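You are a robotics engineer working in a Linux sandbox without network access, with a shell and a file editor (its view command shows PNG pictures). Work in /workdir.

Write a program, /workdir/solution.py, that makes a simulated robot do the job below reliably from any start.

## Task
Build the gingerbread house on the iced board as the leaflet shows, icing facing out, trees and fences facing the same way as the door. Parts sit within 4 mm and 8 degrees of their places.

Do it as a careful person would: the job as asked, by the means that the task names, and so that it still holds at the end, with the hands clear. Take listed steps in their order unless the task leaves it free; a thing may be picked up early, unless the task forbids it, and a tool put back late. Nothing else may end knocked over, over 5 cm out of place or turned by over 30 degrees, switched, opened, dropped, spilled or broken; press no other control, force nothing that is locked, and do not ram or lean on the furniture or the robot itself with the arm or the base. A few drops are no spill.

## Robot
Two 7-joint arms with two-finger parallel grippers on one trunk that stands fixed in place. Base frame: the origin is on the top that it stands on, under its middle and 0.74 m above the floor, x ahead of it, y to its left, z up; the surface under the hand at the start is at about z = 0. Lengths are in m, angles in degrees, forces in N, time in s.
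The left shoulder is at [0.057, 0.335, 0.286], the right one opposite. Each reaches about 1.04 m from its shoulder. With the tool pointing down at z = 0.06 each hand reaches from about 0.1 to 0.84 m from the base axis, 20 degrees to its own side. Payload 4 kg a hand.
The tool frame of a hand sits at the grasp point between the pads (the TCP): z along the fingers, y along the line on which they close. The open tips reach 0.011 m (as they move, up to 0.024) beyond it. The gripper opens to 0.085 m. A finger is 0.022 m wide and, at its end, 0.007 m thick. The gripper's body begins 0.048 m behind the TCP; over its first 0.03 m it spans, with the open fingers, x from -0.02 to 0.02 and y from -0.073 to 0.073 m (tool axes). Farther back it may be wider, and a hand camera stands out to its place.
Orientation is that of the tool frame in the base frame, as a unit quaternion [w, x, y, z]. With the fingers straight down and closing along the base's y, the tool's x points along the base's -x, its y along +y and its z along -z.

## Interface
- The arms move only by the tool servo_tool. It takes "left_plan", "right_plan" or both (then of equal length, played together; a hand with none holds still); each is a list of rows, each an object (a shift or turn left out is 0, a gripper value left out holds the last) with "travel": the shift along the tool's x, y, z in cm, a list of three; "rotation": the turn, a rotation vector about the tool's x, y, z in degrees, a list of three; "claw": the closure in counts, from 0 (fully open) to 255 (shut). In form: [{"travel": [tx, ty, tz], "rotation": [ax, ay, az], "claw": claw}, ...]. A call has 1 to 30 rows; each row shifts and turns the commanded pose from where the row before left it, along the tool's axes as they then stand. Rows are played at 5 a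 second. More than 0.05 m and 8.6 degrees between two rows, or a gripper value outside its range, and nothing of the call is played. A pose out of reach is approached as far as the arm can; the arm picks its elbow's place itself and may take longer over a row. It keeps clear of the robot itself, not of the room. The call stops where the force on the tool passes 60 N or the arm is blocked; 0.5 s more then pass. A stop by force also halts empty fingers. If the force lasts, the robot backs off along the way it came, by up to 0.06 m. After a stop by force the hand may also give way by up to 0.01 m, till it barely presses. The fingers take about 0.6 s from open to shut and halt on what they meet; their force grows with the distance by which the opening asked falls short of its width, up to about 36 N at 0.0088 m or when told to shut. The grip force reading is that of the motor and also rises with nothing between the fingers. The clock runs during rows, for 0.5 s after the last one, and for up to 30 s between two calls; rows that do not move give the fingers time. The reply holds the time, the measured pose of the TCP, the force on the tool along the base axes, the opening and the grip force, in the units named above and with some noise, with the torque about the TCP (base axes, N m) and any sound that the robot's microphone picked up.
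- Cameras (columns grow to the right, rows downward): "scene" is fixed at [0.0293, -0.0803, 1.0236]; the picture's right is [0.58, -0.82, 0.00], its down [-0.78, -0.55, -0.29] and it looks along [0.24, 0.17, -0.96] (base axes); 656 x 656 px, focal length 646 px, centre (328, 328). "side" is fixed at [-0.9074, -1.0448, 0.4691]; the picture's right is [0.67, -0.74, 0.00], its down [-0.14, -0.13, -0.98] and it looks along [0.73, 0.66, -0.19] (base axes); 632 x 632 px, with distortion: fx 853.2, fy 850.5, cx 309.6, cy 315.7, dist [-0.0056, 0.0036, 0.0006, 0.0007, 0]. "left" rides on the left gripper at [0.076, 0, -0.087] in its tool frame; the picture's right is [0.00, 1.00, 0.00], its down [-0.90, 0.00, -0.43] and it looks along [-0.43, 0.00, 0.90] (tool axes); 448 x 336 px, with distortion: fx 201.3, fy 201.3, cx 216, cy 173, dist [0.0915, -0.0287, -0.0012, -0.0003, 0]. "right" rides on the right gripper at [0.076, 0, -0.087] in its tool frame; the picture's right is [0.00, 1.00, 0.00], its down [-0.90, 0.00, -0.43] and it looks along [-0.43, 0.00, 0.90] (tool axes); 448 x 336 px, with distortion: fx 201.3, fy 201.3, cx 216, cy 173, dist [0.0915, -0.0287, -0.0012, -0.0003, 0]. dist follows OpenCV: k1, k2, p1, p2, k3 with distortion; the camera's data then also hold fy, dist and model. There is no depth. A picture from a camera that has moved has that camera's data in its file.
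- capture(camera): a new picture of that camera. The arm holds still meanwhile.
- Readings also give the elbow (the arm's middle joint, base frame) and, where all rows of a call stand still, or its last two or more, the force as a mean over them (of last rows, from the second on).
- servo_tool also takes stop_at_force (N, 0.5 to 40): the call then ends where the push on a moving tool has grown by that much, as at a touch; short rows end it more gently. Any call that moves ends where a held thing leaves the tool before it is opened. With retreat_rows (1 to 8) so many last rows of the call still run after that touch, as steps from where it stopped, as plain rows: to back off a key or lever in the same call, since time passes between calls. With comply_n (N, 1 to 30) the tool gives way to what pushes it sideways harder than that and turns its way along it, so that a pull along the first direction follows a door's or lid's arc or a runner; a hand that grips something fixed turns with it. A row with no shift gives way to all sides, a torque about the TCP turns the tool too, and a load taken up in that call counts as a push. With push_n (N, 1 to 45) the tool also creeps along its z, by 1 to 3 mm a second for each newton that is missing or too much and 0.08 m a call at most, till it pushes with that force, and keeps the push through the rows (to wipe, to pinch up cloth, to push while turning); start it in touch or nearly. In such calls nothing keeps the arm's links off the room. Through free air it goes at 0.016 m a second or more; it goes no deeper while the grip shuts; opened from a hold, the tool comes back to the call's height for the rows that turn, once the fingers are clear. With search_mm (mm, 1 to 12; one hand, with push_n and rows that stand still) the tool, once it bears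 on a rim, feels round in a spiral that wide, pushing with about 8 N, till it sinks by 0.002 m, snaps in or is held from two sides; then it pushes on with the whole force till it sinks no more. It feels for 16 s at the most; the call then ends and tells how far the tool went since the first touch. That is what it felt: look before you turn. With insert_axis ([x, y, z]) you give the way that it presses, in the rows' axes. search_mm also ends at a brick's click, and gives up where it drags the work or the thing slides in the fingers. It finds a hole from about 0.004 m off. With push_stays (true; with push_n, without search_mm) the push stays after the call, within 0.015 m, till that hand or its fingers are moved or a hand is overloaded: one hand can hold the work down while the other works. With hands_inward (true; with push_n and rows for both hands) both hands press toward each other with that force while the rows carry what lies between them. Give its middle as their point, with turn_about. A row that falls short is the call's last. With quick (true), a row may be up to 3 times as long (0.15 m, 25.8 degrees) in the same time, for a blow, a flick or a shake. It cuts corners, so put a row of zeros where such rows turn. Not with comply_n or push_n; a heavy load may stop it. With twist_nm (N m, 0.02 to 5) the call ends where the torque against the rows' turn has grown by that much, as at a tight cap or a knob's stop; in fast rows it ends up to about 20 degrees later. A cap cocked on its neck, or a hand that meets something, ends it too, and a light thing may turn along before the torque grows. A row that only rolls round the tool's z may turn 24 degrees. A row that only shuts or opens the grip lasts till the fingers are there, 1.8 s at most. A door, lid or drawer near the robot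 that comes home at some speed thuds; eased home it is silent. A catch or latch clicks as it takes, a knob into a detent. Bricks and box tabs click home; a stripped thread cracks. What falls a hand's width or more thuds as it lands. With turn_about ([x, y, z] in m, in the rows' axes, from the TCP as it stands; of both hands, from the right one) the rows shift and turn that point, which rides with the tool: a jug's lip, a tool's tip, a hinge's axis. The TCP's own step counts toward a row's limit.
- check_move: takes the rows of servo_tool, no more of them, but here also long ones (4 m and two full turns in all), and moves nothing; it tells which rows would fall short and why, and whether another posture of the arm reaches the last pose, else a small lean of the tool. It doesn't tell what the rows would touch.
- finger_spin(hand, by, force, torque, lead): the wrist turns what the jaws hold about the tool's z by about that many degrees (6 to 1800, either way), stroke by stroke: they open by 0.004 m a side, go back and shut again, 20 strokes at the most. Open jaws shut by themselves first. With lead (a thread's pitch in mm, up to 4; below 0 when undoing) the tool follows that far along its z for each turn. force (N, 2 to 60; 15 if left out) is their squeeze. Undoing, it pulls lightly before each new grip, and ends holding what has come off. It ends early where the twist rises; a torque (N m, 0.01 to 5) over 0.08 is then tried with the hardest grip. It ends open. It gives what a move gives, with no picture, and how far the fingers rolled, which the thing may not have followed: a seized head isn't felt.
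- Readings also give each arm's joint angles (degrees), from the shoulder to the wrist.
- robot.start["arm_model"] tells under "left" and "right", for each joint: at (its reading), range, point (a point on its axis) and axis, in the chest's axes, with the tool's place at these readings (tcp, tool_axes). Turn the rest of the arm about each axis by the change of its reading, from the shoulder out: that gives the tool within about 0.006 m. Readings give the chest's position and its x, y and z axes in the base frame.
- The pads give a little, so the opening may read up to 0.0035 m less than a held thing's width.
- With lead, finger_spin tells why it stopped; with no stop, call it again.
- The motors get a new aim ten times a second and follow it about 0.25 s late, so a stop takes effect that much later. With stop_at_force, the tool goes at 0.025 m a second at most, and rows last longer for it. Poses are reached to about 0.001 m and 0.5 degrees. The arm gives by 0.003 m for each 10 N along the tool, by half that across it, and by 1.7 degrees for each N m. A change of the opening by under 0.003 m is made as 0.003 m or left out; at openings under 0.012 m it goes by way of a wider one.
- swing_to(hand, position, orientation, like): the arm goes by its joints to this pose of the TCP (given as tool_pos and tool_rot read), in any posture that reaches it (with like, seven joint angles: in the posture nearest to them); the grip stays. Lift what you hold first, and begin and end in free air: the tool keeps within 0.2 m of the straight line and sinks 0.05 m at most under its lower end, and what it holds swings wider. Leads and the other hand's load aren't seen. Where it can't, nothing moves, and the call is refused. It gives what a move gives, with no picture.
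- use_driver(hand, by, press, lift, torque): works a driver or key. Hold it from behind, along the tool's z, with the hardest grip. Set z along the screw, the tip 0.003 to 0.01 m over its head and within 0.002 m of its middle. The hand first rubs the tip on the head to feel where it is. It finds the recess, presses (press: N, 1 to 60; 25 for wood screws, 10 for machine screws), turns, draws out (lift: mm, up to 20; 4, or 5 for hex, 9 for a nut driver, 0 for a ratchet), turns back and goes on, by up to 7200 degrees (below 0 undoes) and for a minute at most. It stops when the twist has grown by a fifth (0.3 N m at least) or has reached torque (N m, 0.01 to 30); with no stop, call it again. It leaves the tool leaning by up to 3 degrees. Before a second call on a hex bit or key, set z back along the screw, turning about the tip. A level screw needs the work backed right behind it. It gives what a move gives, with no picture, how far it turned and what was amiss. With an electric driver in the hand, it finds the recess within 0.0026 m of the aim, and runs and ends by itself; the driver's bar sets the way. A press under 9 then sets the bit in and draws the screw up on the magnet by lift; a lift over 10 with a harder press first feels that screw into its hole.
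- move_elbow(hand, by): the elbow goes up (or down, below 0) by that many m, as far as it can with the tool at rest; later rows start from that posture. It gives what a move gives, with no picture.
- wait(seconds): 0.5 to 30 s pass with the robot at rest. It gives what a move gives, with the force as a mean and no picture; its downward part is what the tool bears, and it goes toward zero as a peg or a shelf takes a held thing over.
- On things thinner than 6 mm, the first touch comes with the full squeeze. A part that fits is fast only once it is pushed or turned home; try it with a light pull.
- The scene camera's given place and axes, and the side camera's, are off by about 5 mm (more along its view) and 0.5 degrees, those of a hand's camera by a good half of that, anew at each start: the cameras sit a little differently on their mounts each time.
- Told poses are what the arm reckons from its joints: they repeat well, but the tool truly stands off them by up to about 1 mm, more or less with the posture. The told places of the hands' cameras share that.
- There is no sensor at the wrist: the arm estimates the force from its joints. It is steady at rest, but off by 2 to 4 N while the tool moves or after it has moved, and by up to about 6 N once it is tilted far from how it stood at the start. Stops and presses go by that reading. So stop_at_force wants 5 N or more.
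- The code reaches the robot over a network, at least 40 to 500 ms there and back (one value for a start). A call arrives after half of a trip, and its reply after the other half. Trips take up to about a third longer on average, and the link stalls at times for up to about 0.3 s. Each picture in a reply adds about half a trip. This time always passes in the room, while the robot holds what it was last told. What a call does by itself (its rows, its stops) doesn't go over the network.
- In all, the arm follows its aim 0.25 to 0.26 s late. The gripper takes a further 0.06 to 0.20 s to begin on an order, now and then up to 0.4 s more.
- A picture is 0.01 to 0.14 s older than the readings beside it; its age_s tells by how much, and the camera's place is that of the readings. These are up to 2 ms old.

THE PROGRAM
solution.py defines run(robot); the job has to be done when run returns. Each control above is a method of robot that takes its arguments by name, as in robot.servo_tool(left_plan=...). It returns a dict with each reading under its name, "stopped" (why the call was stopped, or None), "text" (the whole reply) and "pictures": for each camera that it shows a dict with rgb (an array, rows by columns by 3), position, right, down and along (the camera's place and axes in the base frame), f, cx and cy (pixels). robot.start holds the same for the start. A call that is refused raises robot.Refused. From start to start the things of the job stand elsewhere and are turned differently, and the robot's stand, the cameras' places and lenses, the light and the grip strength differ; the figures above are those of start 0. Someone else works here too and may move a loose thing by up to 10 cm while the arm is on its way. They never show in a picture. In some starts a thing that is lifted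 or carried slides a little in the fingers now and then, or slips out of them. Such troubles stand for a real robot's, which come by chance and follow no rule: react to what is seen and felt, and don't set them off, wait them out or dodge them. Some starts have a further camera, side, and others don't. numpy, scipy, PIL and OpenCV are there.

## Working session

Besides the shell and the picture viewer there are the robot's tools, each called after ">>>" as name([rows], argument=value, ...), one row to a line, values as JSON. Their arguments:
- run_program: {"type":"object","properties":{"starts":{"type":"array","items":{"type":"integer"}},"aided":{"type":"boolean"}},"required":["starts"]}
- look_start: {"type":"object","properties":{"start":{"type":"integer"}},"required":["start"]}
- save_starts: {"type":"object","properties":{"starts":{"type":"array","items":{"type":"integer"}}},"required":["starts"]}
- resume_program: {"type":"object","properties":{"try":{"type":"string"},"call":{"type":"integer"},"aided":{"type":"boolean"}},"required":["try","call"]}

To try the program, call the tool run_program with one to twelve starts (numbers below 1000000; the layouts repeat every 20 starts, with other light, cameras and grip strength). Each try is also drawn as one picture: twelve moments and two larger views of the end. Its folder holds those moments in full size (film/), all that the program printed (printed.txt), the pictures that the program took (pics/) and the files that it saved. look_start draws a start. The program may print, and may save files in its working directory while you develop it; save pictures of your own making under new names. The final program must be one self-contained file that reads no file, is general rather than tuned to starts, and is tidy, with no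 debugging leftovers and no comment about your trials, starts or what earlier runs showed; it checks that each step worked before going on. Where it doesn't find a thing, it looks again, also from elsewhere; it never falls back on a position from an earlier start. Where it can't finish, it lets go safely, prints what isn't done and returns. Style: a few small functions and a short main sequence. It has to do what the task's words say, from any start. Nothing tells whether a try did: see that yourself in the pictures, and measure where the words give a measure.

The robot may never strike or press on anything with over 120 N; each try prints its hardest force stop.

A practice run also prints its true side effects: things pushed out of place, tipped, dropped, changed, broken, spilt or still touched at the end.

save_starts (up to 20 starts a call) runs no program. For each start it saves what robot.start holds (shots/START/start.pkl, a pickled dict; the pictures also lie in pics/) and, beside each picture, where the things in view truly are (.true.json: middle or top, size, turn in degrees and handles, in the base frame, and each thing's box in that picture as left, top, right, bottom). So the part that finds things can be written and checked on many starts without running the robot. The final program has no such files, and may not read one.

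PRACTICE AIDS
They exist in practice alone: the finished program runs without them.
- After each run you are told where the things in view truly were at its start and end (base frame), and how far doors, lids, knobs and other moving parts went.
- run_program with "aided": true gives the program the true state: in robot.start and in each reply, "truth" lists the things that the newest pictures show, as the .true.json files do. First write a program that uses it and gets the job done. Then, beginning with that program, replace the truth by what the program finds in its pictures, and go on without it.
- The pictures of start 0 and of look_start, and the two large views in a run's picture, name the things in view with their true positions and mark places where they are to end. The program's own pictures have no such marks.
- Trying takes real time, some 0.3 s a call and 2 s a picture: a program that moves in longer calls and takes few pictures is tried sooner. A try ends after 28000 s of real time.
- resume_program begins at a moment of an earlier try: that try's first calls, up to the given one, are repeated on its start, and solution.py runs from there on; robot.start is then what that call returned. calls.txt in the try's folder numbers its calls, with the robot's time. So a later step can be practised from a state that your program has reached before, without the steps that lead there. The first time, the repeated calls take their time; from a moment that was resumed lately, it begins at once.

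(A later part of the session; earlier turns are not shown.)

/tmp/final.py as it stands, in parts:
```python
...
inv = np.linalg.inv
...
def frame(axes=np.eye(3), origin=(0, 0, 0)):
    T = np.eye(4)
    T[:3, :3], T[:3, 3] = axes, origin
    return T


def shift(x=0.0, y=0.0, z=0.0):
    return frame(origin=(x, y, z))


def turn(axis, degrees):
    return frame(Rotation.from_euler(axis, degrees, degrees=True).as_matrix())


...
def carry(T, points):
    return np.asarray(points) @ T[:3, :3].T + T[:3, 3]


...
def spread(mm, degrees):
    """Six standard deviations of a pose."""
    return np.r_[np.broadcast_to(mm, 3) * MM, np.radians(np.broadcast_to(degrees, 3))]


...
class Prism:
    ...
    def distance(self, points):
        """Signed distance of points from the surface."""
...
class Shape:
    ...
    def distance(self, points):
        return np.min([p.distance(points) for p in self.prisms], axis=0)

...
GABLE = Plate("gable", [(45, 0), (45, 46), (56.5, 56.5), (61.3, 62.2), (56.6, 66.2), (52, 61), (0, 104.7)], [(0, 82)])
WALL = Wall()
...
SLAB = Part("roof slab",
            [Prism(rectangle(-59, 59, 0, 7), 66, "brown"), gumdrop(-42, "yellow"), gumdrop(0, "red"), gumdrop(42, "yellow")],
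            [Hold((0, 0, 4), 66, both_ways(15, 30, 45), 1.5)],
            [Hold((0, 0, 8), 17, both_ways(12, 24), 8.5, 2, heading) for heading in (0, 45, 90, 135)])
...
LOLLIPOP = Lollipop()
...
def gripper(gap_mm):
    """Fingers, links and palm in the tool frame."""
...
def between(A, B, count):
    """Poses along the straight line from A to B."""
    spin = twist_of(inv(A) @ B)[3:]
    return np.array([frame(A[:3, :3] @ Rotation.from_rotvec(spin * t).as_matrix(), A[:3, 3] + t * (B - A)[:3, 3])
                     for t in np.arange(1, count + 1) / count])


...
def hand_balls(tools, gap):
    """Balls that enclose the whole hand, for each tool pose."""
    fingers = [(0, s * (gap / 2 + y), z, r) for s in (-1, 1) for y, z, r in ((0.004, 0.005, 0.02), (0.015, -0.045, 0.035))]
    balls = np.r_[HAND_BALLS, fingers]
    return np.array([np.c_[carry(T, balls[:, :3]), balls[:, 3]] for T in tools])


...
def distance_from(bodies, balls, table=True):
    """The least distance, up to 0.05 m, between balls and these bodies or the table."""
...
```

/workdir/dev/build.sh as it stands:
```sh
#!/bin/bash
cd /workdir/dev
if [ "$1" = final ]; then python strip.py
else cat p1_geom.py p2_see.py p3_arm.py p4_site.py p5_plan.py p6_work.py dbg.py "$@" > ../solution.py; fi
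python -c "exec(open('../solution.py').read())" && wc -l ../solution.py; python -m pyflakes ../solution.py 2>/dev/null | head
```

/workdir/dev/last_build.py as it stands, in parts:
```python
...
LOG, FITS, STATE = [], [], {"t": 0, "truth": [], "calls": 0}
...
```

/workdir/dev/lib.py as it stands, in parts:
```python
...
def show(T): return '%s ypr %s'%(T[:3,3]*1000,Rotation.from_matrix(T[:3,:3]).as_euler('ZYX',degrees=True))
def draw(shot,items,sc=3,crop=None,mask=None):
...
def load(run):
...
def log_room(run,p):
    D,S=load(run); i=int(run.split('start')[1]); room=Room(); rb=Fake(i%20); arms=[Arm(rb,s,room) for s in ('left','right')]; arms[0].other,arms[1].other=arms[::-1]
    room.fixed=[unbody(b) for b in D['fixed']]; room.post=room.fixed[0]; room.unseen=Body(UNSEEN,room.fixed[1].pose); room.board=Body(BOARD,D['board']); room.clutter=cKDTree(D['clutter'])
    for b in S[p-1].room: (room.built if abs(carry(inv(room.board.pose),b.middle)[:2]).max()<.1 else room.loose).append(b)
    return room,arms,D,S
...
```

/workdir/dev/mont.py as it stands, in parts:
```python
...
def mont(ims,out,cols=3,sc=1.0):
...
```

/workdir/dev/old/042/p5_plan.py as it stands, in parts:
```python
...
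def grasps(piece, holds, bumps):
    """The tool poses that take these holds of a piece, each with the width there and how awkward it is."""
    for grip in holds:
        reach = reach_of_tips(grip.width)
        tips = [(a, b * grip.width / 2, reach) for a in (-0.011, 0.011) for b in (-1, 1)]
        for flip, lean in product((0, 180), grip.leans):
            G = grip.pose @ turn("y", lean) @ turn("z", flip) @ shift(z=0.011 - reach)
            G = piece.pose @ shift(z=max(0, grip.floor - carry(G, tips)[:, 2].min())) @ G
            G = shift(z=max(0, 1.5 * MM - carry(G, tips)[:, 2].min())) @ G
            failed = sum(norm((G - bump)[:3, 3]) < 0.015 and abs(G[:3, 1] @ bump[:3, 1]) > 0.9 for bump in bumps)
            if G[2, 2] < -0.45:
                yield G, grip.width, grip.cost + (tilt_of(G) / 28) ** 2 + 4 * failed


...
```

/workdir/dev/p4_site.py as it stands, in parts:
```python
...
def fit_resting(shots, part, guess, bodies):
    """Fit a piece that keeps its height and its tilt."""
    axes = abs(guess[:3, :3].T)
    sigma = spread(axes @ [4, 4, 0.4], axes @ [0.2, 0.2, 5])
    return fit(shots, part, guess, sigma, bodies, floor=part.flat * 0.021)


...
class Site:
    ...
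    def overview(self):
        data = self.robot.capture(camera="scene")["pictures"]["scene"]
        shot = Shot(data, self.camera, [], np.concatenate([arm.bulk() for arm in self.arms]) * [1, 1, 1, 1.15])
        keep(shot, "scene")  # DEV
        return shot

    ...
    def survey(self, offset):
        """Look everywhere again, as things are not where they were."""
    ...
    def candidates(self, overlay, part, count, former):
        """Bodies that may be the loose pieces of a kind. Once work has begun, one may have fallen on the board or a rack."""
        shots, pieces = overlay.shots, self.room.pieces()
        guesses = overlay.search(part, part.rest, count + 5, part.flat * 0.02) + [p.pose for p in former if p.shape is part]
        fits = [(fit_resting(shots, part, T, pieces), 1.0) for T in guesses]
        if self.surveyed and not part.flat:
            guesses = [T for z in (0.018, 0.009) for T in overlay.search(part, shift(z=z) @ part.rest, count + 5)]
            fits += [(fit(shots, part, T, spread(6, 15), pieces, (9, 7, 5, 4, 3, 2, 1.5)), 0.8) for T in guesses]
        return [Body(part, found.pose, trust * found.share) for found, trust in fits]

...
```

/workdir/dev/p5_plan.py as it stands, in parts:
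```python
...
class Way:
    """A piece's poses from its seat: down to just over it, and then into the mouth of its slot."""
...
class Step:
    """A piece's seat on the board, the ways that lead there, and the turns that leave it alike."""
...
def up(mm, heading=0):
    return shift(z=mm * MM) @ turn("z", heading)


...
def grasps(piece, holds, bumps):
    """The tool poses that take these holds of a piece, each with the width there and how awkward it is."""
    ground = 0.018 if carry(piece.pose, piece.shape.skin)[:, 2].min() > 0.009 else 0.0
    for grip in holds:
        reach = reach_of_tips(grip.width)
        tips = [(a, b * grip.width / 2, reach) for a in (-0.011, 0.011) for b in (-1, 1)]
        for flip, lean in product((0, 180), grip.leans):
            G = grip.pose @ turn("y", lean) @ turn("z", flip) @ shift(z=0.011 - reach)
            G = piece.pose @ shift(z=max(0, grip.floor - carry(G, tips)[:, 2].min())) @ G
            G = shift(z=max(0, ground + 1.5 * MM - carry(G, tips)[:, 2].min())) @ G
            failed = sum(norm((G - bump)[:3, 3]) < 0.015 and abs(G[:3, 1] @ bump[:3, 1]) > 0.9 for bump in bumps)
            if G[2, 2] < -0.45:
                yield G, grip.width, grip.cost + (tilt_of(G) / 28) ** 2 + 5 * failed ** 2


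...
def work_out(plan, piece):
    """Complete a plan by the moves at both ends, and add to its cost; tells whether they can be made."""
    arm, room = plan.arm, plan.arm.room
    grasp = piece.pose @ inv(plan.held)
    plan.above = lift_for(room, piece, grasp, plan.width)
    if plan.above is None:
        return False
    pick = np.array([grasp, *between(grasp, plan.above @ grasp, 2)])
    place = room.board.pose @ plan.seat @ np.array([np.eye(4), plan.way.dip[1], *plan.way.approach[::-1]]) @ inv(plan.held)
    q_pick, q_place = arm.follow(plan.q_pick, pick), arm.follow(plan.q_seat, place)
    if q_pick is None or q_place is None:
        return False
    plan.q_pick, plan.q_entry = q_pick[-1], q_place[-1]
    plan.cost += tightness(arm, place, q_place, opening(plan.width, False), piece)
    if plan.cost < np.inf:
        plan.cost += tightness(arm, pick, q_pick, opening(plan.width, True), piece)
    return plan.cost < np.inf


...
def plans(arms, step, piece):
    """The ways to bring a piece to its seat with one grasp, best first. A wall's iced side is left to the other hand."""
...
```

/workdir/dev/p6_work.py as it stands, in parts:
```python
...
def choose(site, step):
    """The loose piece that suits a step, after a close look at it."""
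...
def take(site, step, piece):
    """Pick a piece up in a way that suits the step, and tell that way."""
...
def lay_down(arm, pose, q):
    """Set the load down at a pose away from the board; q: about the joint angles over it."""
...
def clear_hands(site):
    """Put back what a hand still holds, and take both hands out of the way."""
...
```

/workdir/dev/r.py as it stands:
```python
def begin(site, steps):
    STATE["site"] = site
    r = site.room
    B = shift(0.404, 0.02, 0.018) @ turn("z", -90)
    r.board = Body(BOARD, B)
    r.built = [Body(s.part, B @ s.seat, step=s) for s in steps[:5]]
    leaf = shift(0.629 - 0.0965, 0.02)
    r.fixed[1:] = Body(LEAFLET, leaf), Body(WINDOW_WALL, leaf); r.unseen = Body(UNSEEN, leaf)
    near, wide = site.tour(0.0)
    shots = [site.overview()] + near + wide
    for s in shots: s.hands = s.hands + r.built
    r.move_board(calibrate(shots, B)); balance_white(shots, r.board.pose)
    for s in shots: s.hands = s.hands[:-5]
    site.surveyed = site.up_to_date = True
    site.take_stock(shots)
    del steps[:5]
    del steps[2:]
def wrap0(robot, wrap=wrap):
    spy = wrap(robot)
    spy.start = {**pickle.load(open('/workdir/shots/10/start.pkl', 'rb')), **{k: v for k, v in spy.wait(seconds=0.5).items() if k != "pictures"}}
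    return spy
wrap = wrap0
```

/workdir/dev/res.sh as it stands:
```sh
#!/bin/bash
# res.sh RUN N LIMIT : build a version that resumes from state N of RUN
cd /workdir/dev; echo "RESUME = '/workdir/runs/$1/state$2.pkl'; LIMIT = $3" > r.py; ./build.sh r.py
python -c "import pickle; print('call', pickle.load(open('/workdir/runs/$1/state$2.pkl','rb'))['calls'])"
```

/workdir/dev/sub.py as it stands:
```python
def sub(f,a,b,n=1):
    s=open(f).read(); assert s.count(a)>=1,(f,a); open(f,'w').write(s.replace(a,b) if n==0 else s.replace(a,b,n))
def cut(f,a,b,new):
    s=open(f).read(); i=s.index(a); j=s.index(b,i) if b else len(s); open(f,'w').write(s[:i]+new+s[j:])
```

View /workdir/v/a.png

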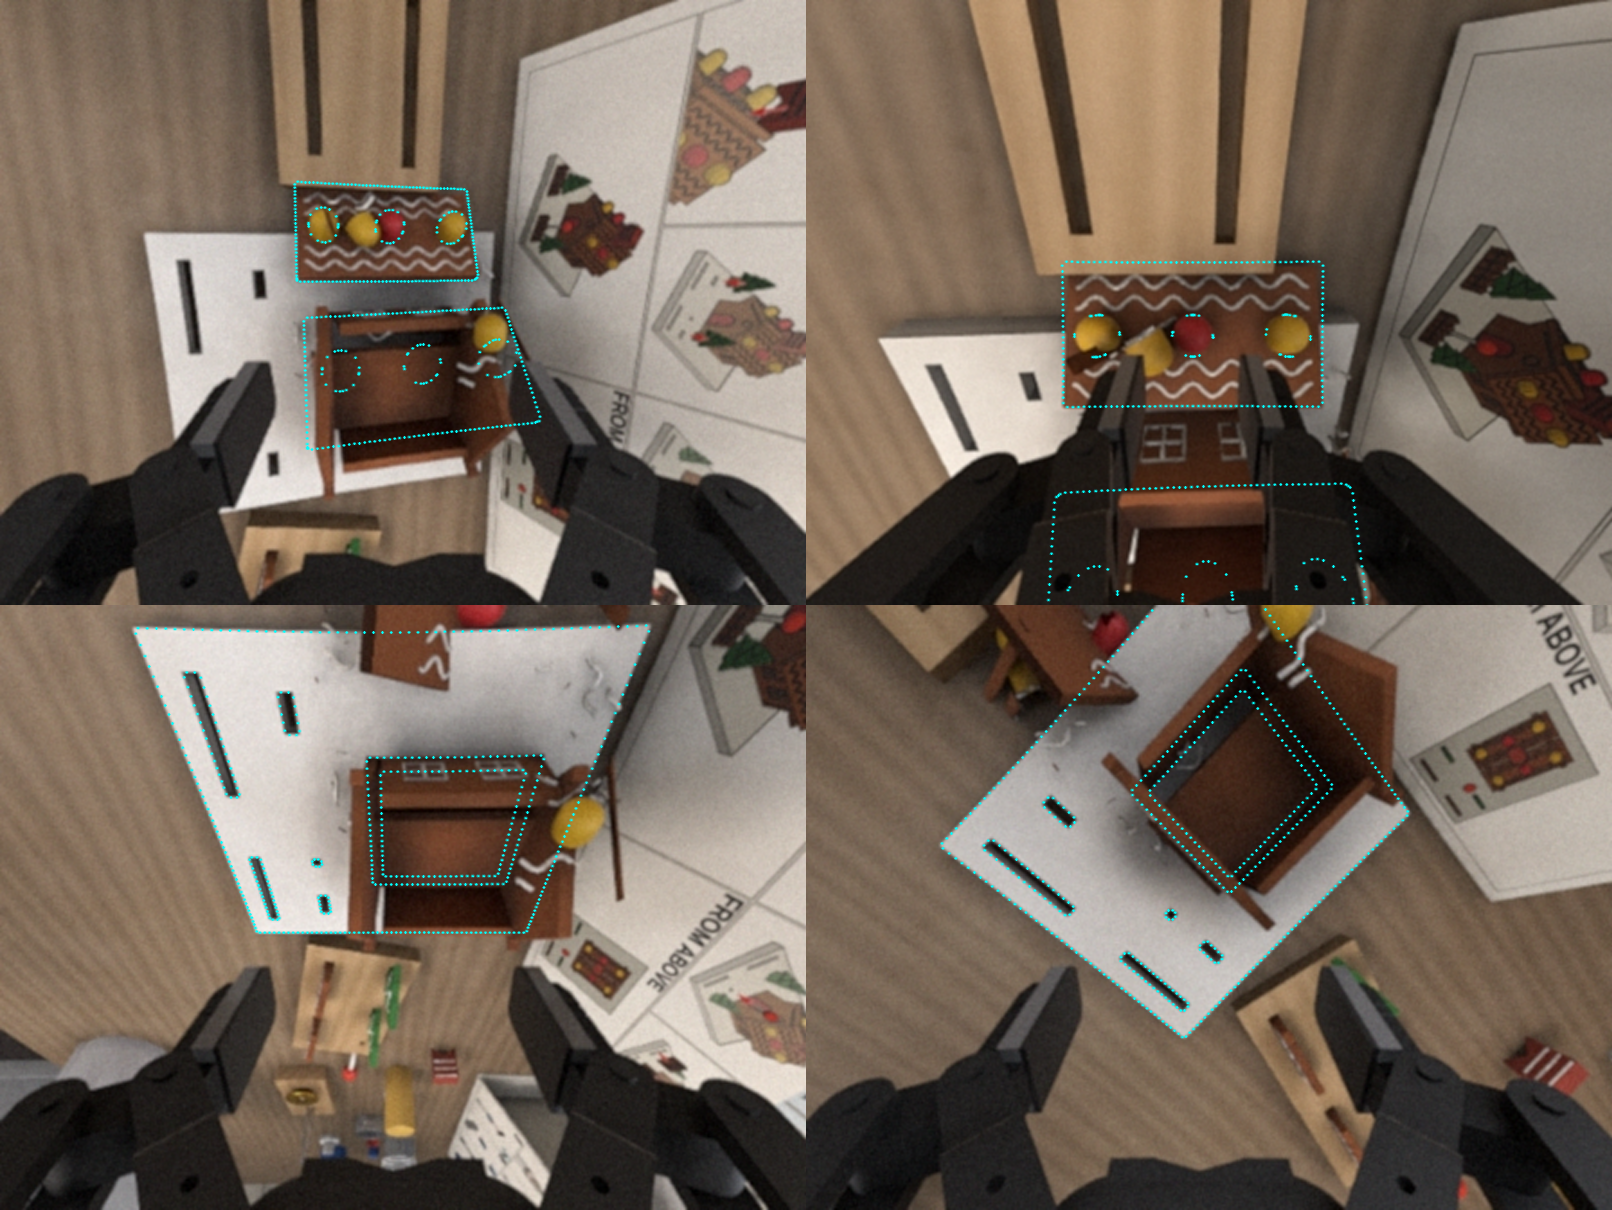

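```bash
cd /workdir/dev; cat > t42.py <<'EOF'
from lib import *
room,arms,D,S=log_room('047_start90',51)
mont([draw(S[k],[(b.shape,b.pose) for b in S[k].room if b.shape is SLAB],1.2) for k in (16,17,32,33,34,35)],'/workdir/v/a.png',3)
for k in (16,33):
  s=S[k]; tool=s.hands[0].pose; print(show(tool))
  for dz in np.arange(-.04,.2,.015):
    T=shift(z=dz)@tool
    pts=carry(T,gripper(80).skin)
    print('%.3f'%dz,T[2,3].round(3),[(b.shape.name[:2],float(round(b.shape.distance(carry(inv(b.pose),pts)).min()*1000,1))) for b in s.room if b.shape in (SLAB,GABLE)], round(distance_from(room.built,hand_balls([T],.08)[0][:-4])*1000,1))
EOF
python t42.py; sed -n '46,58p;98,110p' ../runs/047_start90/calls.txt | tr '\n' ';'
```

```text
[438.  126.1  93.6] ypr [ 171.77  -12.95 -152.93]
-0.040 0.054 [('ro', 13.2), ('ga', 26.3), ('ga', 32.9), ('ro', 1.8)] 50.0
-0.025 0.069 [('ro', 24.9), ('ga', 28.0), ('ga', 36.3), ('ro', 4.5)] 50.0
-0.010 0.084 [('ro', 29.9), ('ga', 35.4), ('ga', 40.8), ('ro', 12.0)] 50.0
0.005 0.099 [('ro', 39.2), ('ga', 46.5), ('ga', 49.4), ('ro', 14.4)] 50.0
0.020 0.114 [('ro', 50.9), ('ga', 57.8), ('ga', 58.7), ('ro', 22.4)] 50.0
0.035 0.129 [('ro', 63.4), ('ga', 68.0), ('ga', 68.1), ('ro', 34.1)] 50.0
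0.050 0.144 [('ro', 76.6), ('ga', 78.5), ('ga', 78.0), ('ro', 46.8)] 50.0
0.065 0.159 [('ro', 90.3), ('ga', 89.2), ('ga', 88.3), ('ro', 60.5)] 50.0
0.080 0.174 [('ro', 104.4), ('ga', 100.1), ('ga', 98.9), ('ro', 74.6)] 50.0
0.095 0.189 [('ro', 118.6), ('ga', 111.8), ('ga', 110.0), ('ro', 89.0)] 50.0
0.110 0.204 [('ro', 133.0), ('ga', 124.2), ('ga', 121.9), ('ro', 103.5)] 50.0
0.125 0.219 [('ro', 147.5), ('ga', 136.9), ('ga', 134.4), ('ro', 118.2)] 50.0
0.140 0.234 [('ro', 162.1), ('ga', 150.1), ('ga', 147.4), ('ro', 132.8)] 50.0
0.155 0.249 [('ro', 176.7), ('ga', 163.2), ('ga', 160.8), ('ro', 146.4)] 50.0
0.170 0.264 [('ro', 191.4), ('ga', 176.5), ('ga', 174.4), ('ro', 157.9)] 50.0
0.185 0.279 [('ro', 206.1), ('ga', 190.1), ('ga', 188.2), ('ro', 169.9)] 50.0
0.200 0.294 [('ro', 220.8), ('ga', 203.9), ('ga', 202.2), ('ro', 182.3)] 50.0
[438.6 127.5  96.3] ypr [ 164.05  -25.57 -149.55]
-0.040 0.056 [('ro', 13.4), ('ga', 25.7), ('ga', 28.0), ('ro', 1.9)] 50.0
-0.025 0.071 [('ro', 24.2), ('ga', 30.4), ('ga', 37.9), ('ro', 6.9)] 50.0
-0.010 0.086 [('ro', 29.9), ('ga', 39.8), ('ga', 44.2), ('ro', 13.0)] 50.0
0.005 0.101 [('ro', 39.3), ('ga', 51.4), ('ga', 53.2), ('ro', 15.7)] 50.0
0.020 0.116 [('ro', 50.6), ('ga', 62.6), ('ga', 62.3), ('ro', 24.8)] 50.0
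0.035 0.131 [('ro', 63.3), ('ga', 72.6), ('ga', 71.6), ('ro', 35.9)] 50.0
0.050 0.146 [('ro', 76.7), ('ga', 82.5), ('ga', 81.4), ('ro', 48.8)] 50.0
0.065 0.161 [('ro', 90.5), ('ga', 92.7), ('ga', 91.6), ('ro', 62.5)] 50.0
0.080 0.176 [('ro', 104.7), ('ga', 103.2), ('ga', 102.1), ('ro', 76.6)] 50.0
0.095 0.191 [('ro', 119.0), ('ga', 114.5), ('ga', 113.1), ('ro', 91.0)] 50.0
0.110 0.206 [('ro', 133.5), ('ga', 126.2), ('ga', 125.0), ('ro', 105.6)] 50.0
0.125 0.221 [('ro', 148.0), ('ga', 138.6), ('ga', 137.5), ('ro', 120.2)] 50.0
0.140 0.236 [('ro', 162.7), ('ga', 151.4), ('ga', 150.4), ('ro', 134.9)] 50.0
0.155 0.251 [('ro', 177.4), ('ga', 164.6), ('ga', 163.7), ('ro', 147.1)] 50.0
0.170 0.266 [('ro', 192.1), ('ga', 178.1), ('ga', 177.2), ('ro', 158.6)] 50.0
0.185 0.281 [('ro', 206.9), ('ga', 191.8), ('ga', 191.0), ('ro', 170.6)] 50.0
0.200 0.296 [('ro', 221.7), ('ga', 205.7), ('ga', 205.0), ('ro', 183.1)] 50.0
46 86.4 s swing_to;47 87.3 s servo_tool;48 87.4 s capture;49 90.9 s swing_to;50 91.0 s capture;51 93.7 s swing_to;52 93.9 s capture;53 95.8 s swing_to;54 116.0 s swing_to;55 118.7 s swing_to;56 118.9 s capture;57 124.3 s servo_tool;58 126.0 s servo_tool;98 204.9 s servo_tool;99 210.7 s swing_to;100 210.9 s capture;101 213.2 s servo_tool;102 225.1 s swing_to;103 225.2 s capture;104 228.2 s servo_tool;105 229.3 s servo_tool;106 230.3 s servo_tool;107 231.3 s servo_tool;108 232.4 s servo_tool;109 233.4 s servo_tool;110 234.5 s servo_tool;
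```

View /workdir/v/a.png

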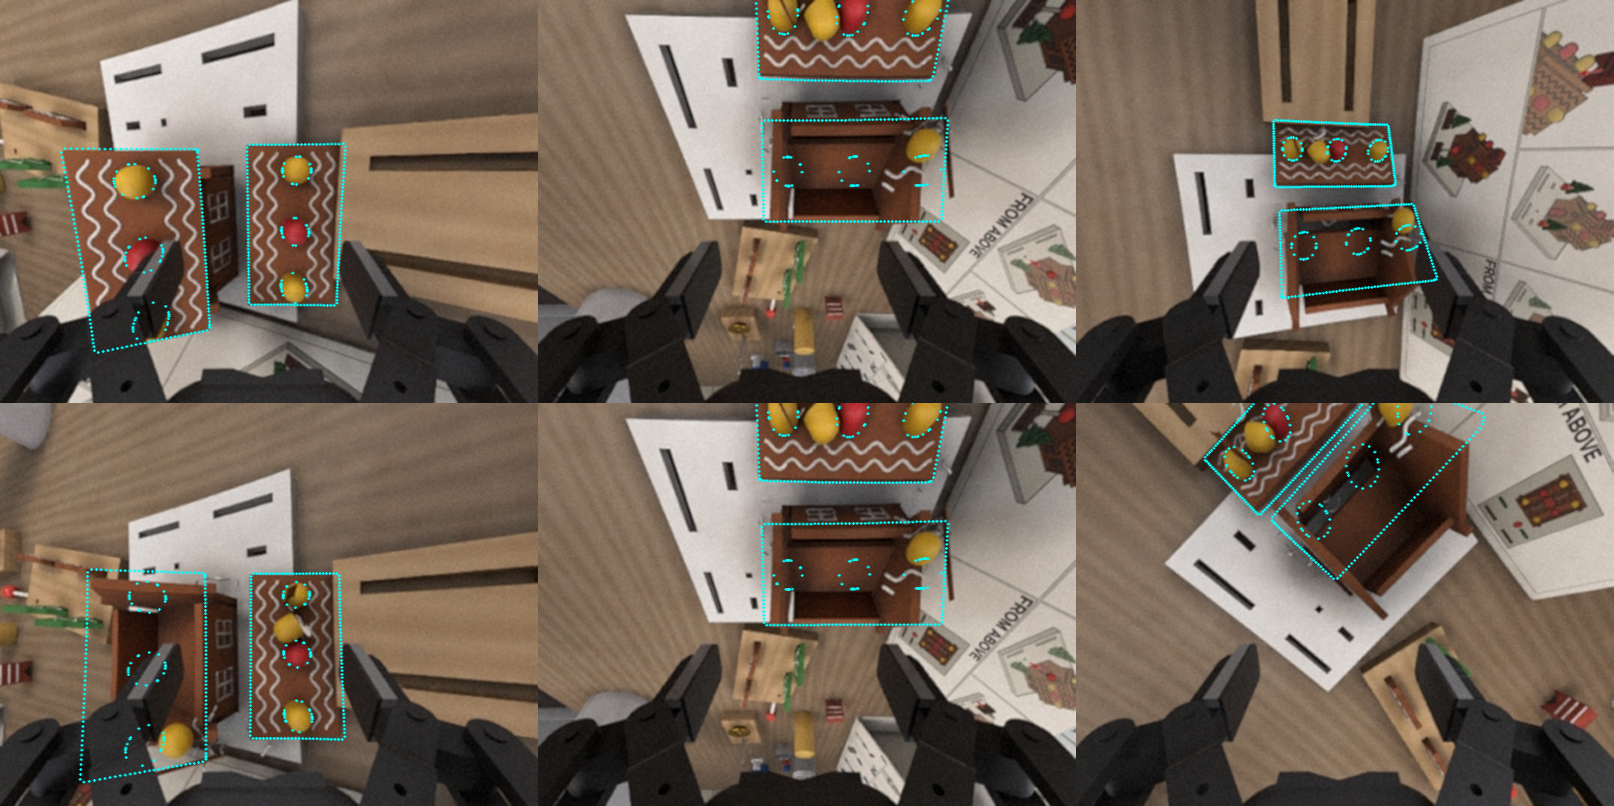

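```bash
cd /workdir/runs/047_start90; grep '!!' say.txt; sed -n '668,680p' calls.txt | tr '\n' ';'; ls film; cd /workdir/dev; cat >> t42.py <<'EOF'
s=S[16]; tool=s.hands[0].pose
for dz in np.arange(-.07,-.03,.005):
    T=shift(z=dz)@tool; pts=carry(T,gripper(80).skin)
    print('%.3f'%dz,[(b.shape.name[:2],float(round(b.shape.distance(carry(inv(b.pose),pts)).min()*1000,1))) for b in s.room if b.shape in (SLAB,GABLE,WALL)])
EOF
python t42.py | tail -8
```

```text
1295 #51 p17   !! left stopped in row 3 (left hand): the force on the tool changed by as much as was asked; the commanded pose now lies on the row's line, as far along as the tool got ['heard: crash']
1408 #103 p34   !! left stopped in row 3 (left hand): the force on the tool changed by as much as was asked; the commanded pose now lies on the row's line, as far along as the tool got []
1545 #161 p51   !! right None ['heard: crash']
668 1290.3 s swing_to;669 1292.1 s servo_tool;670 1292.2 s capture;671 1295.2 s servo_tool;672 1297.0 s servo_tool;673 1299.8 s swing_to;674 1302.5 s swing_to;675 1305.5 s swing_to;676 1308.2 s swing_to;677 1308.3 s capture;678 1309.4 s servo_tool;679 1312.3 s swing_to;680 1313.1 s servo_tool;00_1194s.png
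01_1195s.png
02_1258s.png
03_1325s.png
04_1368s.png
05_1486s.png
06_1564s.png
07_1673s.png
08_1769s.png
09_1786s.png
10_1891s.png
11_1916s.png
-0.065 [('ro', 1.8), ('ga', 30.3), ('ga', 19.8), ('wa', 11.1), ('wa', 94.1), ('ro', 11.7)]
-0.060 [('ro', 4.0), ('ga', 28.8), ('ga', 21.6), ('wa', 11.1), ('wa', 94.1), ('ro', 10.0)]
-0.055 [('ro', 6.2), ('ga', 27.8), ('ga', 24.1), ('wa', 11.1), ('wa', 94.1), ('ro', 7.9)]
-0.050 [('ro', 7.4), ('ga', 27.0), ('ga', 26.9), ('wa', 11.1), ('wa', 94.1), ('ro', 6.2)]
-0.045 [('ro', 9.6), ('ga', 26.4), ('ga', 30.3), ('wa', 11.1), ('wa', 94.1), ('ro', 4.4)]
-0.040 [('ro', 13.2), ('ga', 26.3), ('ga', 32.9), ('wa', 11.1), ('wa', 94.1), ('ro', 1.8)]
-0.035 [('ro', 16.9), ('ga', 26.1), ('ga', 34.3), ('wa', 11.5), ('wa', 94.2), ('ro', 0.9)]
-0.030 [('ro', 21.1), ('ga', 26.8), ('ga', 35.3), ('wa', 12.5), ('wa', 94.5), ('ro', 1.6)]
```

```bash
cd /workdir/dev; cat > e23.py <<'EOF'
from sub import *
sub('p4_site.py','spread(6, 15), pieces, (9, 7, 5, 4, 3, 2, 1.5))','spread(4, 6), pieces)')
sub('p5_plan.py','+ 5 * failed ** 2','+ 4 * failed')
sub('p5_plan.py','between(grasp, plan.above @ grasp, 2)','between(grasp, plan.above @ grasp, 6)')
EOF
python e23.py
./res.sh 041_start56 9 1
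cat >> r.py <<'EOF'
def begin(site, steps, begin=begin):
    begin(site, steps)
    r = site.room
    for where in WHERE:
        piece = choose(site, steps[0])
        if where == "rack":
            site.overview()
            rack = max([t for t in STATE["truth"] if "rack" in t["name"]], key=lambda t: t["centre"][1])
            spot = shift(rack["centre"][0], rack["centre"][1], 0.018) @ turn("z", rack["yaw"])
        else:
            spot = r.board.pose @ shift(0.0, -0.078, 0)
        best = None
        for a in (0, 180):
            part = LOLLIPOP; rest = part.rest
            pose = spot @ turn("z", a + 7) @ shift(*-carry(rest, part.middle) * [1, 1, 0]) @ rest
            rise = [inv(rest) @ up(mm) @ rest for mm in (40, 10, 5)]
            aside = Step("x", part, inv(r.board.pose) @ shift(z=0.002) @ pose, [Way(rise[:1], rise[1:])])
            p = next(plans(site.arms, aside, piece), None)
            if p and (best is None or p.cost < best[0]): best = p.cost, aside
        aside = best[1]
        plan = take(site, aside, piece)
        lay_down(plan.arm, r.board.pose @ aside.seat, plan.q_entry)
        r.loose = [p for p in r.loose if p.shape is not LOLLIPOP]
        clear_hands(site); site.survey(0.0)
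        if not any(p.shape is LOLLIPOP for p in r.loose): site.survey(0.03)
WHERE = ("rack", "board")
def put_right(*a): pass
EOF
./build.sh r.py
```

```text
2013 ../solution.py
call 495
2040 ../solution.py
```

>>> resume_program(try="041_start56", call=495, aided=true)

```text
start 56: the program crashed; ended at 1054 s after 77 calls; force stops 0; side effects: none; picture: runs/048_start56/film.png
truly, at the start (base frame, m): iced board middle [0.39, -0.044, 0.009], turned -91.0 degrees; door gable middle [0.454, 0.166, 0.059], turned -92.0 degrees; window gable middle [0.459, 0.305, 0.059], turned -92.0 degrees; gingerbread wall middle [0.4, 0.308, 0.038], turned -92.0 degrees; biscuit tree middle [0.467, -0.194, 0.041], turned -90.0 degrees; biscuit fence middle [0.407, -0.222, 0.025], turned -90.0 degrees; gingerbread wall middle [0.394, 0.168, 0.038], turned -92.0 degrees; biscuit tree middle [0.467, -0.27, 0.041], turned -90.0 degrees; biscuit fence middle [0.406, -0.322, 0.025], turned -90.0 degrees; red lollipop middle [0.314, -0.324, 0.008], turned -138.0 degrees; roof slab middle [0.254, 0.315, 0.012], turned -149.0 degrees; roof slab middle [0.216, 0.149, 0.012], turned -78.0 degrees; biscuit chimney middle [0.195, -0.222, 0.019], turned -53.0 degrees; biscuit rack middle [0.437, -0.272, 0.009], turned -90.0 degrees; gingerbread leaflet middle [0.627, -0.051, 0.133], turned -89.0 degrees; biscuit rack middle [0.427, 0.237, 0.009], turned -92.0 degrees
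truly, at the end (base frame, m): iced board middle [0.39, -0.044, 0.009], turned -91.0 degrees; door gable middle [0.38, -0.044, 0.059], turned -91.0 degrees; window gable middle [0.471, -0.046, 0.059], turned 89.0 degrees; gingerbread wall middle [0.425, -0.086, 0.038], turned -1.0 degrees; biscuit tree middle [0.34, 0.023, 0.041], turned -91.0 degrees; biscuit fence middle [0.407, -0.222, 0.025], turned -90.0 degrees; gingerbread wall middle [0.426, -0.003, 0.038], turned 179.0 degrees; biscuit tree middle [0.337, -0.109, 0.041], turned -91.0 degrees; biscuit fence middle [0.406, -0.322, 0.025], turned -90.0 degrees; red lollipop middle [0.427, 0.237, 0.026], turned 5.0 degrees; roof slab middle [0.425, -0.079, 0.098], turned -92.0 degrees; roof slab middle [0.426, -0.011, 0.098], turned -92.0 degrees; biscuit chimney middle [0.427, -0.045, 0.128], turned -92.0 degrees; biscuit rack middle [0.427, 0.237, 0.009], turned -92.0 degrees; piston rod middle [0.275, -0.54, 0.05], turned -90.0 degrees; star disc middle [0.275, -0.468, 0.033], turned -90.0 degrees
Traceback (most recent call last):
  File "solution.py", line 1911, in run
    begin(site, steps)  # DEV
    ~~~~~^^^^^^^^^^^^^
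  File "solution.py", line 2033, in begin
    aside = best[1]
            ~~~~^^^
TypeError: 'NoneType' object is not subscriptable
```

```bash
cd /workdir/runs; grep -E 'lolli|!!|TROU|TRUE' 048_start56/say.txt | cut -c1-200 | head -50
```

```text
 906 #505 p1   refit lollipop [-0.1 -0.1 -0.1] ypr [0. 0. 0.] 66/66 err [-1.3 -0.5  1.6] tilt 82
 927 #514 p3   refit lollipop [-0.3 -1.2 -1.4] ypr [0.  0.  0.1] 66/66 err [ 0.5 -0.8  1.6] tilt 82
1038 #569 p18   found lollipop [424.  269.9  22.9] ypr [-86.3  83.2  -0.6] 0.78 err [-0.5 -0.6  0.9] tilt 82
1038 #569 p18   shares lollipop [0.41 0.26 0.17 0.34 0.29 0.17 0.78 0.41 0.43 0.45 0.34 0.47 0.59 0.36 0.38 0.34 0.51 0.44]
1054 #572 p19   refit lollipop [0.  0.1 0.4] ypr [ 0.   0.  -0.6] 66/66 err [-0.1 -1.   0.9] tilt 82
```

```bash
cd /workdir/dev; sed -i 's/WHERE = ("rack", "board")/WHERE = ("rack",)/' r.py; ./build.sh r.py
```

```text
2040 ../solution.py
```

>>> resume_program(try="041_start56", call=495, aided=true)

```text
start 56: the program ran to its end; ended at 1256 s after 166 calls; force stops 0; side effects: none; picture: runs/049_start56/film.png
truly, at the start (base frame, m): iced board middle [0.39, -0.044, 0.009], turned -91.0 degrees; door gable middle [0.454, 0.166, 0.059], turned -92.0 degrees; window gable middle [0.459, 0.305, 0.059], turned -92.0 degrees; gingerbread wall middle [0.4, 0.308, 0.038], turned -92.0 degrees; biscuit tree middle [0.467, -0.194, 0.041], turned -90.0 degrees; biscuit fence middle [0.407, -0.222, 0.025], turned -90.0 degrees; gingerbread wall middle [0.394, 0.168, 0.038], turned -92.0 degrees; biscuit tree middle [0.467, -0.27, 0.041], turned -90.0 degrees; biscuit fence middle [0.406, -0.322, 0.025], turned -90.0 degrees; red lollipop middle [0.314, -0.324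, 0.008], turned -138.0 degrees; roof slab middle [0.254, 0.315, 0.012], turned -149.0 degrees; roof slab middle [0.216, 0.149, 0.012], turned -78.0 degrees; biscuit chimney middle [0.195, -0.222, 0.019], turned -53.0 degrees; biscuit rack middle [0.437, -0.272, 0.009], turned -90.0 degrees; gingerbread leaflet middle [0.627, -0.051, 0.133], turned -89.0 degrees; biscuit rack middle [0.427, 0.237, 0.009], turned -92.0 degrees
truly, at the end (base frame, m): iced board middle [0.39, -0.044, 0.009], turned -91.0 degrees; door gable middle [0.38, -0.044, 0.059], turned -91.0 degrees; window gable middle [0.471, -0.046, 0.059], turned 89.0 degrees; gingerbread wall middle [0.425, -0.086, 0.038], turned -1.0 degrees; biscuit tree middle [0.34, 0.023, 0.041], turned -91.0 degrees; biscuit fence middle [0.407, -0.222, 0.025], turned -90.0 degrees; biscuit tree middle [0.337, -0.109, 0.041], turned -91.0 degrees; biscuit fence middle [0.406, -0.322, 0.025], turned -90.0 degrees; red lollipop middle [0.338, -0.069, 0.04], turned 78.0 degrees; roof slab middle [0.425, -0.079, 0.098], turned -92.0 degrees; roof slab middle [0.426, -0.011, 0.098], turned -92.0 degrees; biscuit chimney middle [0.427, -0.045, 0.128], turned -92.0 degrees; piston rod middle [0.275, -0.54, 0.05], turned -90.0 degrees; star disc middle [0.275, -0.468, 0.033], turned -90.0 degrees; parts holder middle [0.275, -0.5, 0.016], turned -90.0 degrees; clear barrel middle [0.415, -0.54, 0.05], turned -90.0 degrees
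1228 #636 p35   !! left stopped in row 3 (left hand): the force on the tool changed by as much as was asked; t
1256 #661 p45 cpu 117
The house is built.
```

```bash
cd /workdir/runs; grep -E 'lolli|!!|TROU|TRUE|plan' 049_start56/say.txt | cut -c1-170 | head -30; cd /workdir/dev; sed -i 's/WHERE = ("rack",)/WHERE = ("board",)/; s/for a in (0, 180):/for a in (0, 180, 20, 160, -20, 200):/; s/shift(0.0, -0.078, 0)/shift(0.0, -0.088, 0.002)/' r.py; ./build.sh r.py
```

```text
 906 #505 p1   refit lollipop [ 0.1 -0.3  0.2] ypr [ 0.  0. -0.] 66/66 err [-1.4 -0.2  1.4] tilt 82
 906 #506 p2   plan left cost 7.1 tilt 10 [53.9 -0.  32.1] ypr [180. -72. 180.] [ 72.  56.   2.  63.   2.  52. -24.] [  28.   32.    5.  111.    9.   42. -125.]
 927 #514 p3   refit lollipop [ 0.8 -3.2 -1.3] ypr [0. 0. 0.] 66/66 err [1.7 0.9 0.4] tilt 82
1039 #569 p18   found lollipop [424.4 271.2  23.3] ypr [-86.9  83.2  -0.1] 0.77 err [-0.8 -0.4  1.3] tilt 82
1039 #569 p18   shares lollipop [0.46 0.29 0.18 0.31 0.36 0.1  0.77 0.37 0.4  0.42 0.47 0.32 0.61 0.33 0.36 0.35 0.43 0.39]
1039 #569 p18 STEP lollipop
1054 #572 p19   refit lollipop [ 0.1 -0.1 -0.7] ypr [ 0.  -0.  -0.2] 66/66 err [-0.8  0.3  1.1] tilt 82
1054 #572 p19   PLACED lollipop 320.3 mm 300.0 deg [-342.7   79.9   16.1] ypr [ 4.1 83.2 -0.4]
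1054 #572 p19   plan right cost 10.4 tilt 23 [47.8  0.  44.8] ypr [-180.  -60. -180.] [ 42.  49. -10.  80. -15.  36.  56.] [ 86.  48.   2. 114.  56.  68.  18.]
1100 #580 p20   refit lollipop [ 0.4 -0.2  0.5] ypr [-0.   0.   0.1] 66/66 err [-1.  -0.6  0.9] tilt 82
1131 #591 p22   regard lollipop [0.6 0.7 1. ] ypr [-0.1 -0.8  1.3] 43/56 err [-0.6 -0.5  0.6] tilt 5
1133 #594 p24   regard lollipop [1.1 0.3 0.3] ypr [-0.1 -0.7  0.1] 54/66 err [ 0.  -1.1  1. ] tilt 4
1138 #601 p26   regard lollipop [-0.2 -0.  -0.1] ypr [-0.  -0.2  0.1] 39/47 err [-0.2 -0.7  0.4] tilt 4
1139 #604 p28   regard lollipop [-0.2  0.4 -0.1] ypr [-0.  -0.1  0.3] 32/40 err [-0.2 -0.4  1. ] tilt 4
1144 #608 p30   regard lollipop [ 1.  -0.8  0.2] ypr [ 0.2 -4.3 -1.9] 60/67 err [-1.3 -0.4  1.1] tilt 5
1144 #608 p30   PLACED lollipop 1.8 mm 3.8 deg [ 1.1 -0.3  0.3] ypr [-0.1 -4.8 -1.3]
1144 #608 p30   plan left cost 5.4 tilt 21 [15.7  0.  67.4] ypr [180. -16. 180.] [ 62.  27.   0. 117.  27.  19. 126.] [ 69.  30.   9. 109.  13.  31. 124.]
1204 #617 p31   refit lollipop [ 0.3 -0.3 -0.1] ypr [ 0.2  0.  -0.4] 36/50 err [-1.1 -0.6  1. ] tilt 5
1222 #628 p33   regard lollipop [-0.5  0.8  0.2] ypr [0.  0.6 0.9] 76/96 err [-0.5  0.4  0.1] tilt 1
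1224 #631 p35   regard lollipop [ 0.1 -0.2  0. ] ypr [-0.  -0.1 -0.1] 86/92 err [-1.3  0.7  0.8] tilt 0
1228 #636 p35   !! left stopped in row 3 (left hand): the force on the tool changed by as much as was asked; the commanded pose now lies on the row's line, as far along a
1228 #638 p37   regard lollipop [ 0.4 -0.1 -0.2] ypr [-0.  -0.5  0. ] 51/52 err [-0.8  0.4  1. ] tilt 0
1230 #641 p39   regard lollipop [-0.3  0.5  0.5] ypr [-0.   0.6  0.3] 91/92 err [-0.5  0.3  1. ] tilt 0
1234 #648 p41   regard lollipop [ 0.3 -0.7  0. ] ypr [-0.  -0.4 -0.5] 44/44 err [-1.1 -0.1  1. ] tilt 0
1236 #651 p43   regard lollipop [ 0.4  0.4 -0.3] ypr [ 0.  -0.4  0.2] 34/39 err [-0.6 -0.6  1.2] tilt 0
1241 #655 p45   regard lollipop [ 0.3 -0.3  0. ] ypr [ 0.  -0.4 -0.6] 72/77 err [-0.5 -0.6  1.2] tilt 0
1241 #655 p45   PLACED lollipop 1.0 mm 0.6 deg [ 1.7 -0.6  0.2] ypr [ 0.1 -1.2 -0.8]
1241 #655 p45   PLACED lollipop 1.0 mm 0.6 deg [ 1.7 -0.6  0.2] ypr [ 0.1 -1.2 -0.8]
1241 #655 p45   TRUE ga[0 0 1]/0 ga[ 1 -1  1]/0 wa[0 0 0]/0 wa[1 0 0]/0 ro[0 0 0]/40 ro[ 1 -1  0]/40 ch[2 0 0]/0 tr[1 0 0]/0 tr[0 0 0]/0 lo[0 0 0]/0
1256 #661 p45   PLACED lollipop 1.0 mm 0.6 deg [ 1.7 -0.6  0.2] ypr [ 0.1 -1.2 -0.8]
2040 ../solution.py
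```

>>> resume_program(try="041_start56", call=495, aided=true)

```text
start 56: the program ran to its end; ended at 1957 s after 412 calls; force stops 0; side effects: none; picture: runs/050_start56/film.png
truly, at the start (base frame, m): iced board middle [0.39, -0.044, 0.009], turned -91.0 degrees; door gable middle [0.454, 0.166, 0.059], turned -92.0 degrees; window gable middle [0.459, 0.305, 0.059], turned -92.0 degrees; gingerbread wall middle [0.4, 0.308, 0.038], turned -92.0 degrees; biscuit tree middle [0.467, -0.194, 0.041], turned -90.0 degrees; biscuit fence middle [0.407, -0.222, 0.025], turned -90.0 degrees; gingerbread wall middle [0.394, 0.168, 0.038], turned -92.0 degrees; biscuit tree middle [0.467, -0.27, 0.041], turned -90.0 degrees; biscuit fence middle [0.406, -0.322, 0.025], turned -90.0 degrees; red lollipop middle [0.314, -0.324, 0.008], turned -138.0 degrees; roof slab middle [0.254, 0.315, 0.012], turned -149.0 degrees; roof slab middle [0.216, 0.149, 0.012], turned -78.0 degrees; biscuit chimney middle [0.195, -0.222, 0.019], turned -53.0 degrees; biscuit rack middle [0.437, -0.272, 0.009], turned -90.0 degrees; gingerbread leaflet middle [0.627, -0.051, 0.133], turned -89.0 degrees; biscuit rack middle [0.427, 0.237, 0.009], turned -92.0 degrees
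truly, at the end (base frame, m): iced board middle [0.39, -0.044, 0.009], turned -91.0 degrees; door gable middle [0.38, -0.043, 0.059], turned -91.0 degrees; window gable middle [0.471, -0.046, 0.059], turned 88.0 degrees; gingerbread wall middle [0.425, -0.086, 0.038], turned -1.0 degrees; biscuit tree middle [0.34, 0.023, 0.041], turned -91.0 degrees; biscuit fence middle [0.407, -0.222, 0.025], turned -90.0 degrees; biscuit tree middle [0.337, -0.109, 0.041], turned -91.0 degrees; biscuit fence middle [0.406, -0.322, 0.025], turned -90.0 degrees; red lollipop middle [0.353, -0.075, 0.047], turned -112.0 degrees; roof slab middle [0.425, -0.079, 0.098], turned -92.0 degrees; roof slab middle [0.426, -0.01, 0.098], turned -92.0 degrees; biscuit chimney middle [0.427, -0.045, 0.128], turned -92.0 degrees; piston rod middle [0.275, -0.54, 0.05], turned -90.0 degrees; star disc middle [0.275, -0.468, 0.033], turned -90.0 degrees; parts holder middle [0.275, -0.5, 0.016], turned -90.0 degrees; clear barrel middle [0.415, -0.54, 0.05], turned -90.0 degrees
lollipop: the lollipop is not to be seen where it should be
lollipop: the fingers missed the lollipop
lollipop: the fingers missed the lollipop
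lollipop: the fingers missed the lollipop
lollipop: the fingers missed the lollipop
lollipop: the fingers missed the lollipop
1957 #907 p114 cpu 733
Not done: lollipop
```

```bash
cd /workdir/runs; grep -E 'lolli|!!|TROU|TRUE|plan' 050_start56/say.txt | cut -c1-170 | head -30
```

```text
 906 #505 p1   refit lollipop [ 0.1 -0.5 -0.2] ypr [ 0.   0.  -0.1] 66/66 err [-1.  -0.3  1.4] tilt 82
 906 #505 p1   plan left cost 2.1 tilt 10 [53.9 -0.  32.1] ypr [-180.  -72. -180.] [ 72.  56.   3.  62.   2.  52. -24.] [ 54.  28.  -2. 119.  -2.  23.  10.]
 928 #513 p2   refit lollipop [ 0.2 -1.3 -1.3] ypr [-0.   0.   0.2] 66/66 err [ 0.7 -0.3  1.1] tilt 82
1036 #572 p17   found lollipop [291.4  34.2  20. ] ypr [-98.7  80.6  -8.1] 0.47 err [-10.8  43.8  -0.5] tilt 82
1036 #572 p17   shares lollipop [0.23 0.19 0.28 0.23 0.11 0.1  0.47 0.38 0.38 0.35 0.31 0.39 0.39 0.37 0.39 0.44 0.42 0.36]
1036 #572 p17 STEP lollipop
1054 #575 p18   refit lollipop [-0.  -1.1  0.3] ypr [ 0.  -0.  -1.2] 30/66 err [-11.2  43.5  -0.4] tilt 82
1054 #575 p18   PLACED lollipop 85.2 mm 66.2 deg [-102.5  -48.3   12.8] ypr [-7.6 80.6 -9. ]
1054 #575 p18   plan right cost 7.6 tilt 21 [47.7  0.1 45.5] ypr [180. -60. 180.] [ 39.  26.   0. 131. -60.  20. 107.] [ 86.  48.   2. 114.  56.  68.  18.]
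1102 #582 p19   refit lollipop [0.1 0.1 0.8] ypr [ 0.   0.  -0.1] 42/66 err [-10.9  42.8  -0.4] tilt 82
1131 #593 p21   regard lollipop [-0.1  0.6  0.1] ypr [-0.1  0.3  1.4] 25/55 err [-11.2  -5.8 -41.6] tilt 148
1134 #596 p23   regard lollipop [ 0.4 -0.4  0.1] ypr [-0.   0.3 -0.3] 28/69 err [-10.8  -6.8 -42. ] tilt 147
1140 #603 p25   regard lollipop [ 0.4  0.2 -0.8] ypr [-0.  -0.   0.4] 23/50 err [-11.   -6.9 -41.9] tilt 148
1142 #606 p27   regard lollipop [ 0.1 -0.   0.2] ypr [-0.1  0.1  0.1] 21/42 err [-10.   -7.  -41.8] tilt 148
1148 #610 p29   regard lollipop [ 0.6 -0.8  0. ] ypr [ 0.  -0.3 -1.7] 14/67 err [-16.5   5.   -4.8] tilt 142
1148 #610 p29 TROUBLE the lollipop is not to be seen where it should be
1245 #652 p44   found lollipop [ 352.  -124.4   12.2] ypr [104.   73.2  -0.5] 0.45 err [ -9.1 -19.  -25.1] tilt 142
1245 #652 p44   shares lollipop [0.13 0.26 0.16 0.3  0.08 0.13 0.38 0.32 0.42 0.25 0.28 0.27 0.45 0.22 0.27 0.32 0.21 0.45 0.18]
1260 #655 p45   refit lollipop [ 0.2 -0.1  0.1] ypr [0.  0.  0.1] 17/22 err [ -9.  -18.9 -25.3] tilt 142
1260 #655 p45   PLACED lollipop 31.2 mm 2.8 deg [-57.1  -1.9   5. ] ypr [ 0.4 73.2 -0.3]
1260 #655 p45   plan left cost 5.1 tilt 13 [  4.5 -35.9  24.5] ypr [  39.   -77.2 -128.3] [66. 45.  6. 85.  9. 56. 99.] [ 83.  38.   6. 102.   9.  43.  65.]
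1306 #662 p46   refit lollipop [ 0.4 -1.1  0.7] ypr [0.  0.  0.6] 19/22 err [ -7.9 -17.8 -25.3] tilt 142
1312 #666 p46 TROUBLE the fingers missed the lollipop
1403 #712 p61   found lollipop [ 354.2 -123.5   12.7] ypr [104.   73.2  -2.4] 0.63 err [ -8.  -18.5 -24.5] tilt 142
1403 #712 p61   shares lollipop [0.28 0.13 0.15 0.15 0.31 0.18 0.63 0.46 0.29 0.3  0.42 0.24 0.66 0.44 0.3  0.26 0.56 0.52 0.19]
1420 #715 p62   refit lollipop [0.3 0.2 0.4] ypr [ 0.   0.  -0.1] 17/25 err [ -8.4 -18.1 -24.7] tilt 142
1420 #715 p62   PLACED lollipop 30.5 mm 2.3 deg [-56.5  -3.9   5.4] ypr [ 0.4 73.2 -2.4]
1420 #715 p62   plan left cost 4.8 tilt 14 [  4.6 -35.9  24. ] ypr [  39.   -77.2 -128.3] [67. 46.  6. 85.  9. 57. 97.] [ 83.  38.   6. 102.   9.  43.  65.]
1468 #722 p63   refit lollipop [ 0.4 -1.3  0.5] ypr [0.  0.  0.7] 19/22 err [ -6.7 -17.2 -24.9] tilt 142
1472 #724 p63 TROUBLE the fingers missed the lollipop
```

```bash
cd /workdir/dev; cat > t43.py <<'EOF'
from lib import *
D,SS=load('050_start56')
S=SS[2:17]; pieces=[b for b in S[3].room if b.shape is not LOLLIPOP]
T=frame(Rotation.from_euler('ZYX',[-98.7,80.6,-8.1],degrees=True).as_matrix(),[.2914,.0342,.020])
ball=carry(T,LOLLIPOP.ball); t=time.process_time(); out=[]
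for a in range(0,360,10):
    f=fit_resting(S,LOLLIPOP,shift(*ball)@turn('z',a)@shift(*-ball)@T,pieces); out.append(f)
print(np.array([f.share for f in out]),time.process_time()-t)
f=max(out,key=lambda f:f.share); print(show(f.pose),carry(f.pose,LOLLIPOP.middle))
mont([draw(s,[(LOLLIPOP,f.pose)],3,200) for s in S[1:7]],'/workdir/v/a.png',3)
EOF
python t43.py
```

```text
[0.61 0.49 0.48 0.46 0.47 0.47 0.44 0.41 0.4  0.39 0.39 0.42 0.44 0.46 0.46 0.47 0.49 0.44 0.42 0.48 0.61 0.57 0.56 0.5  0.4  0.31 0.31 0.3  0.33 0.39 0.41 0.38 0.39 0.44 0.52 0.7 ] 7.860842219999999
[299.22  33.49  19.12] ypr [-108.8    80.24  -10.29] [0.29 0.   0.02]
```

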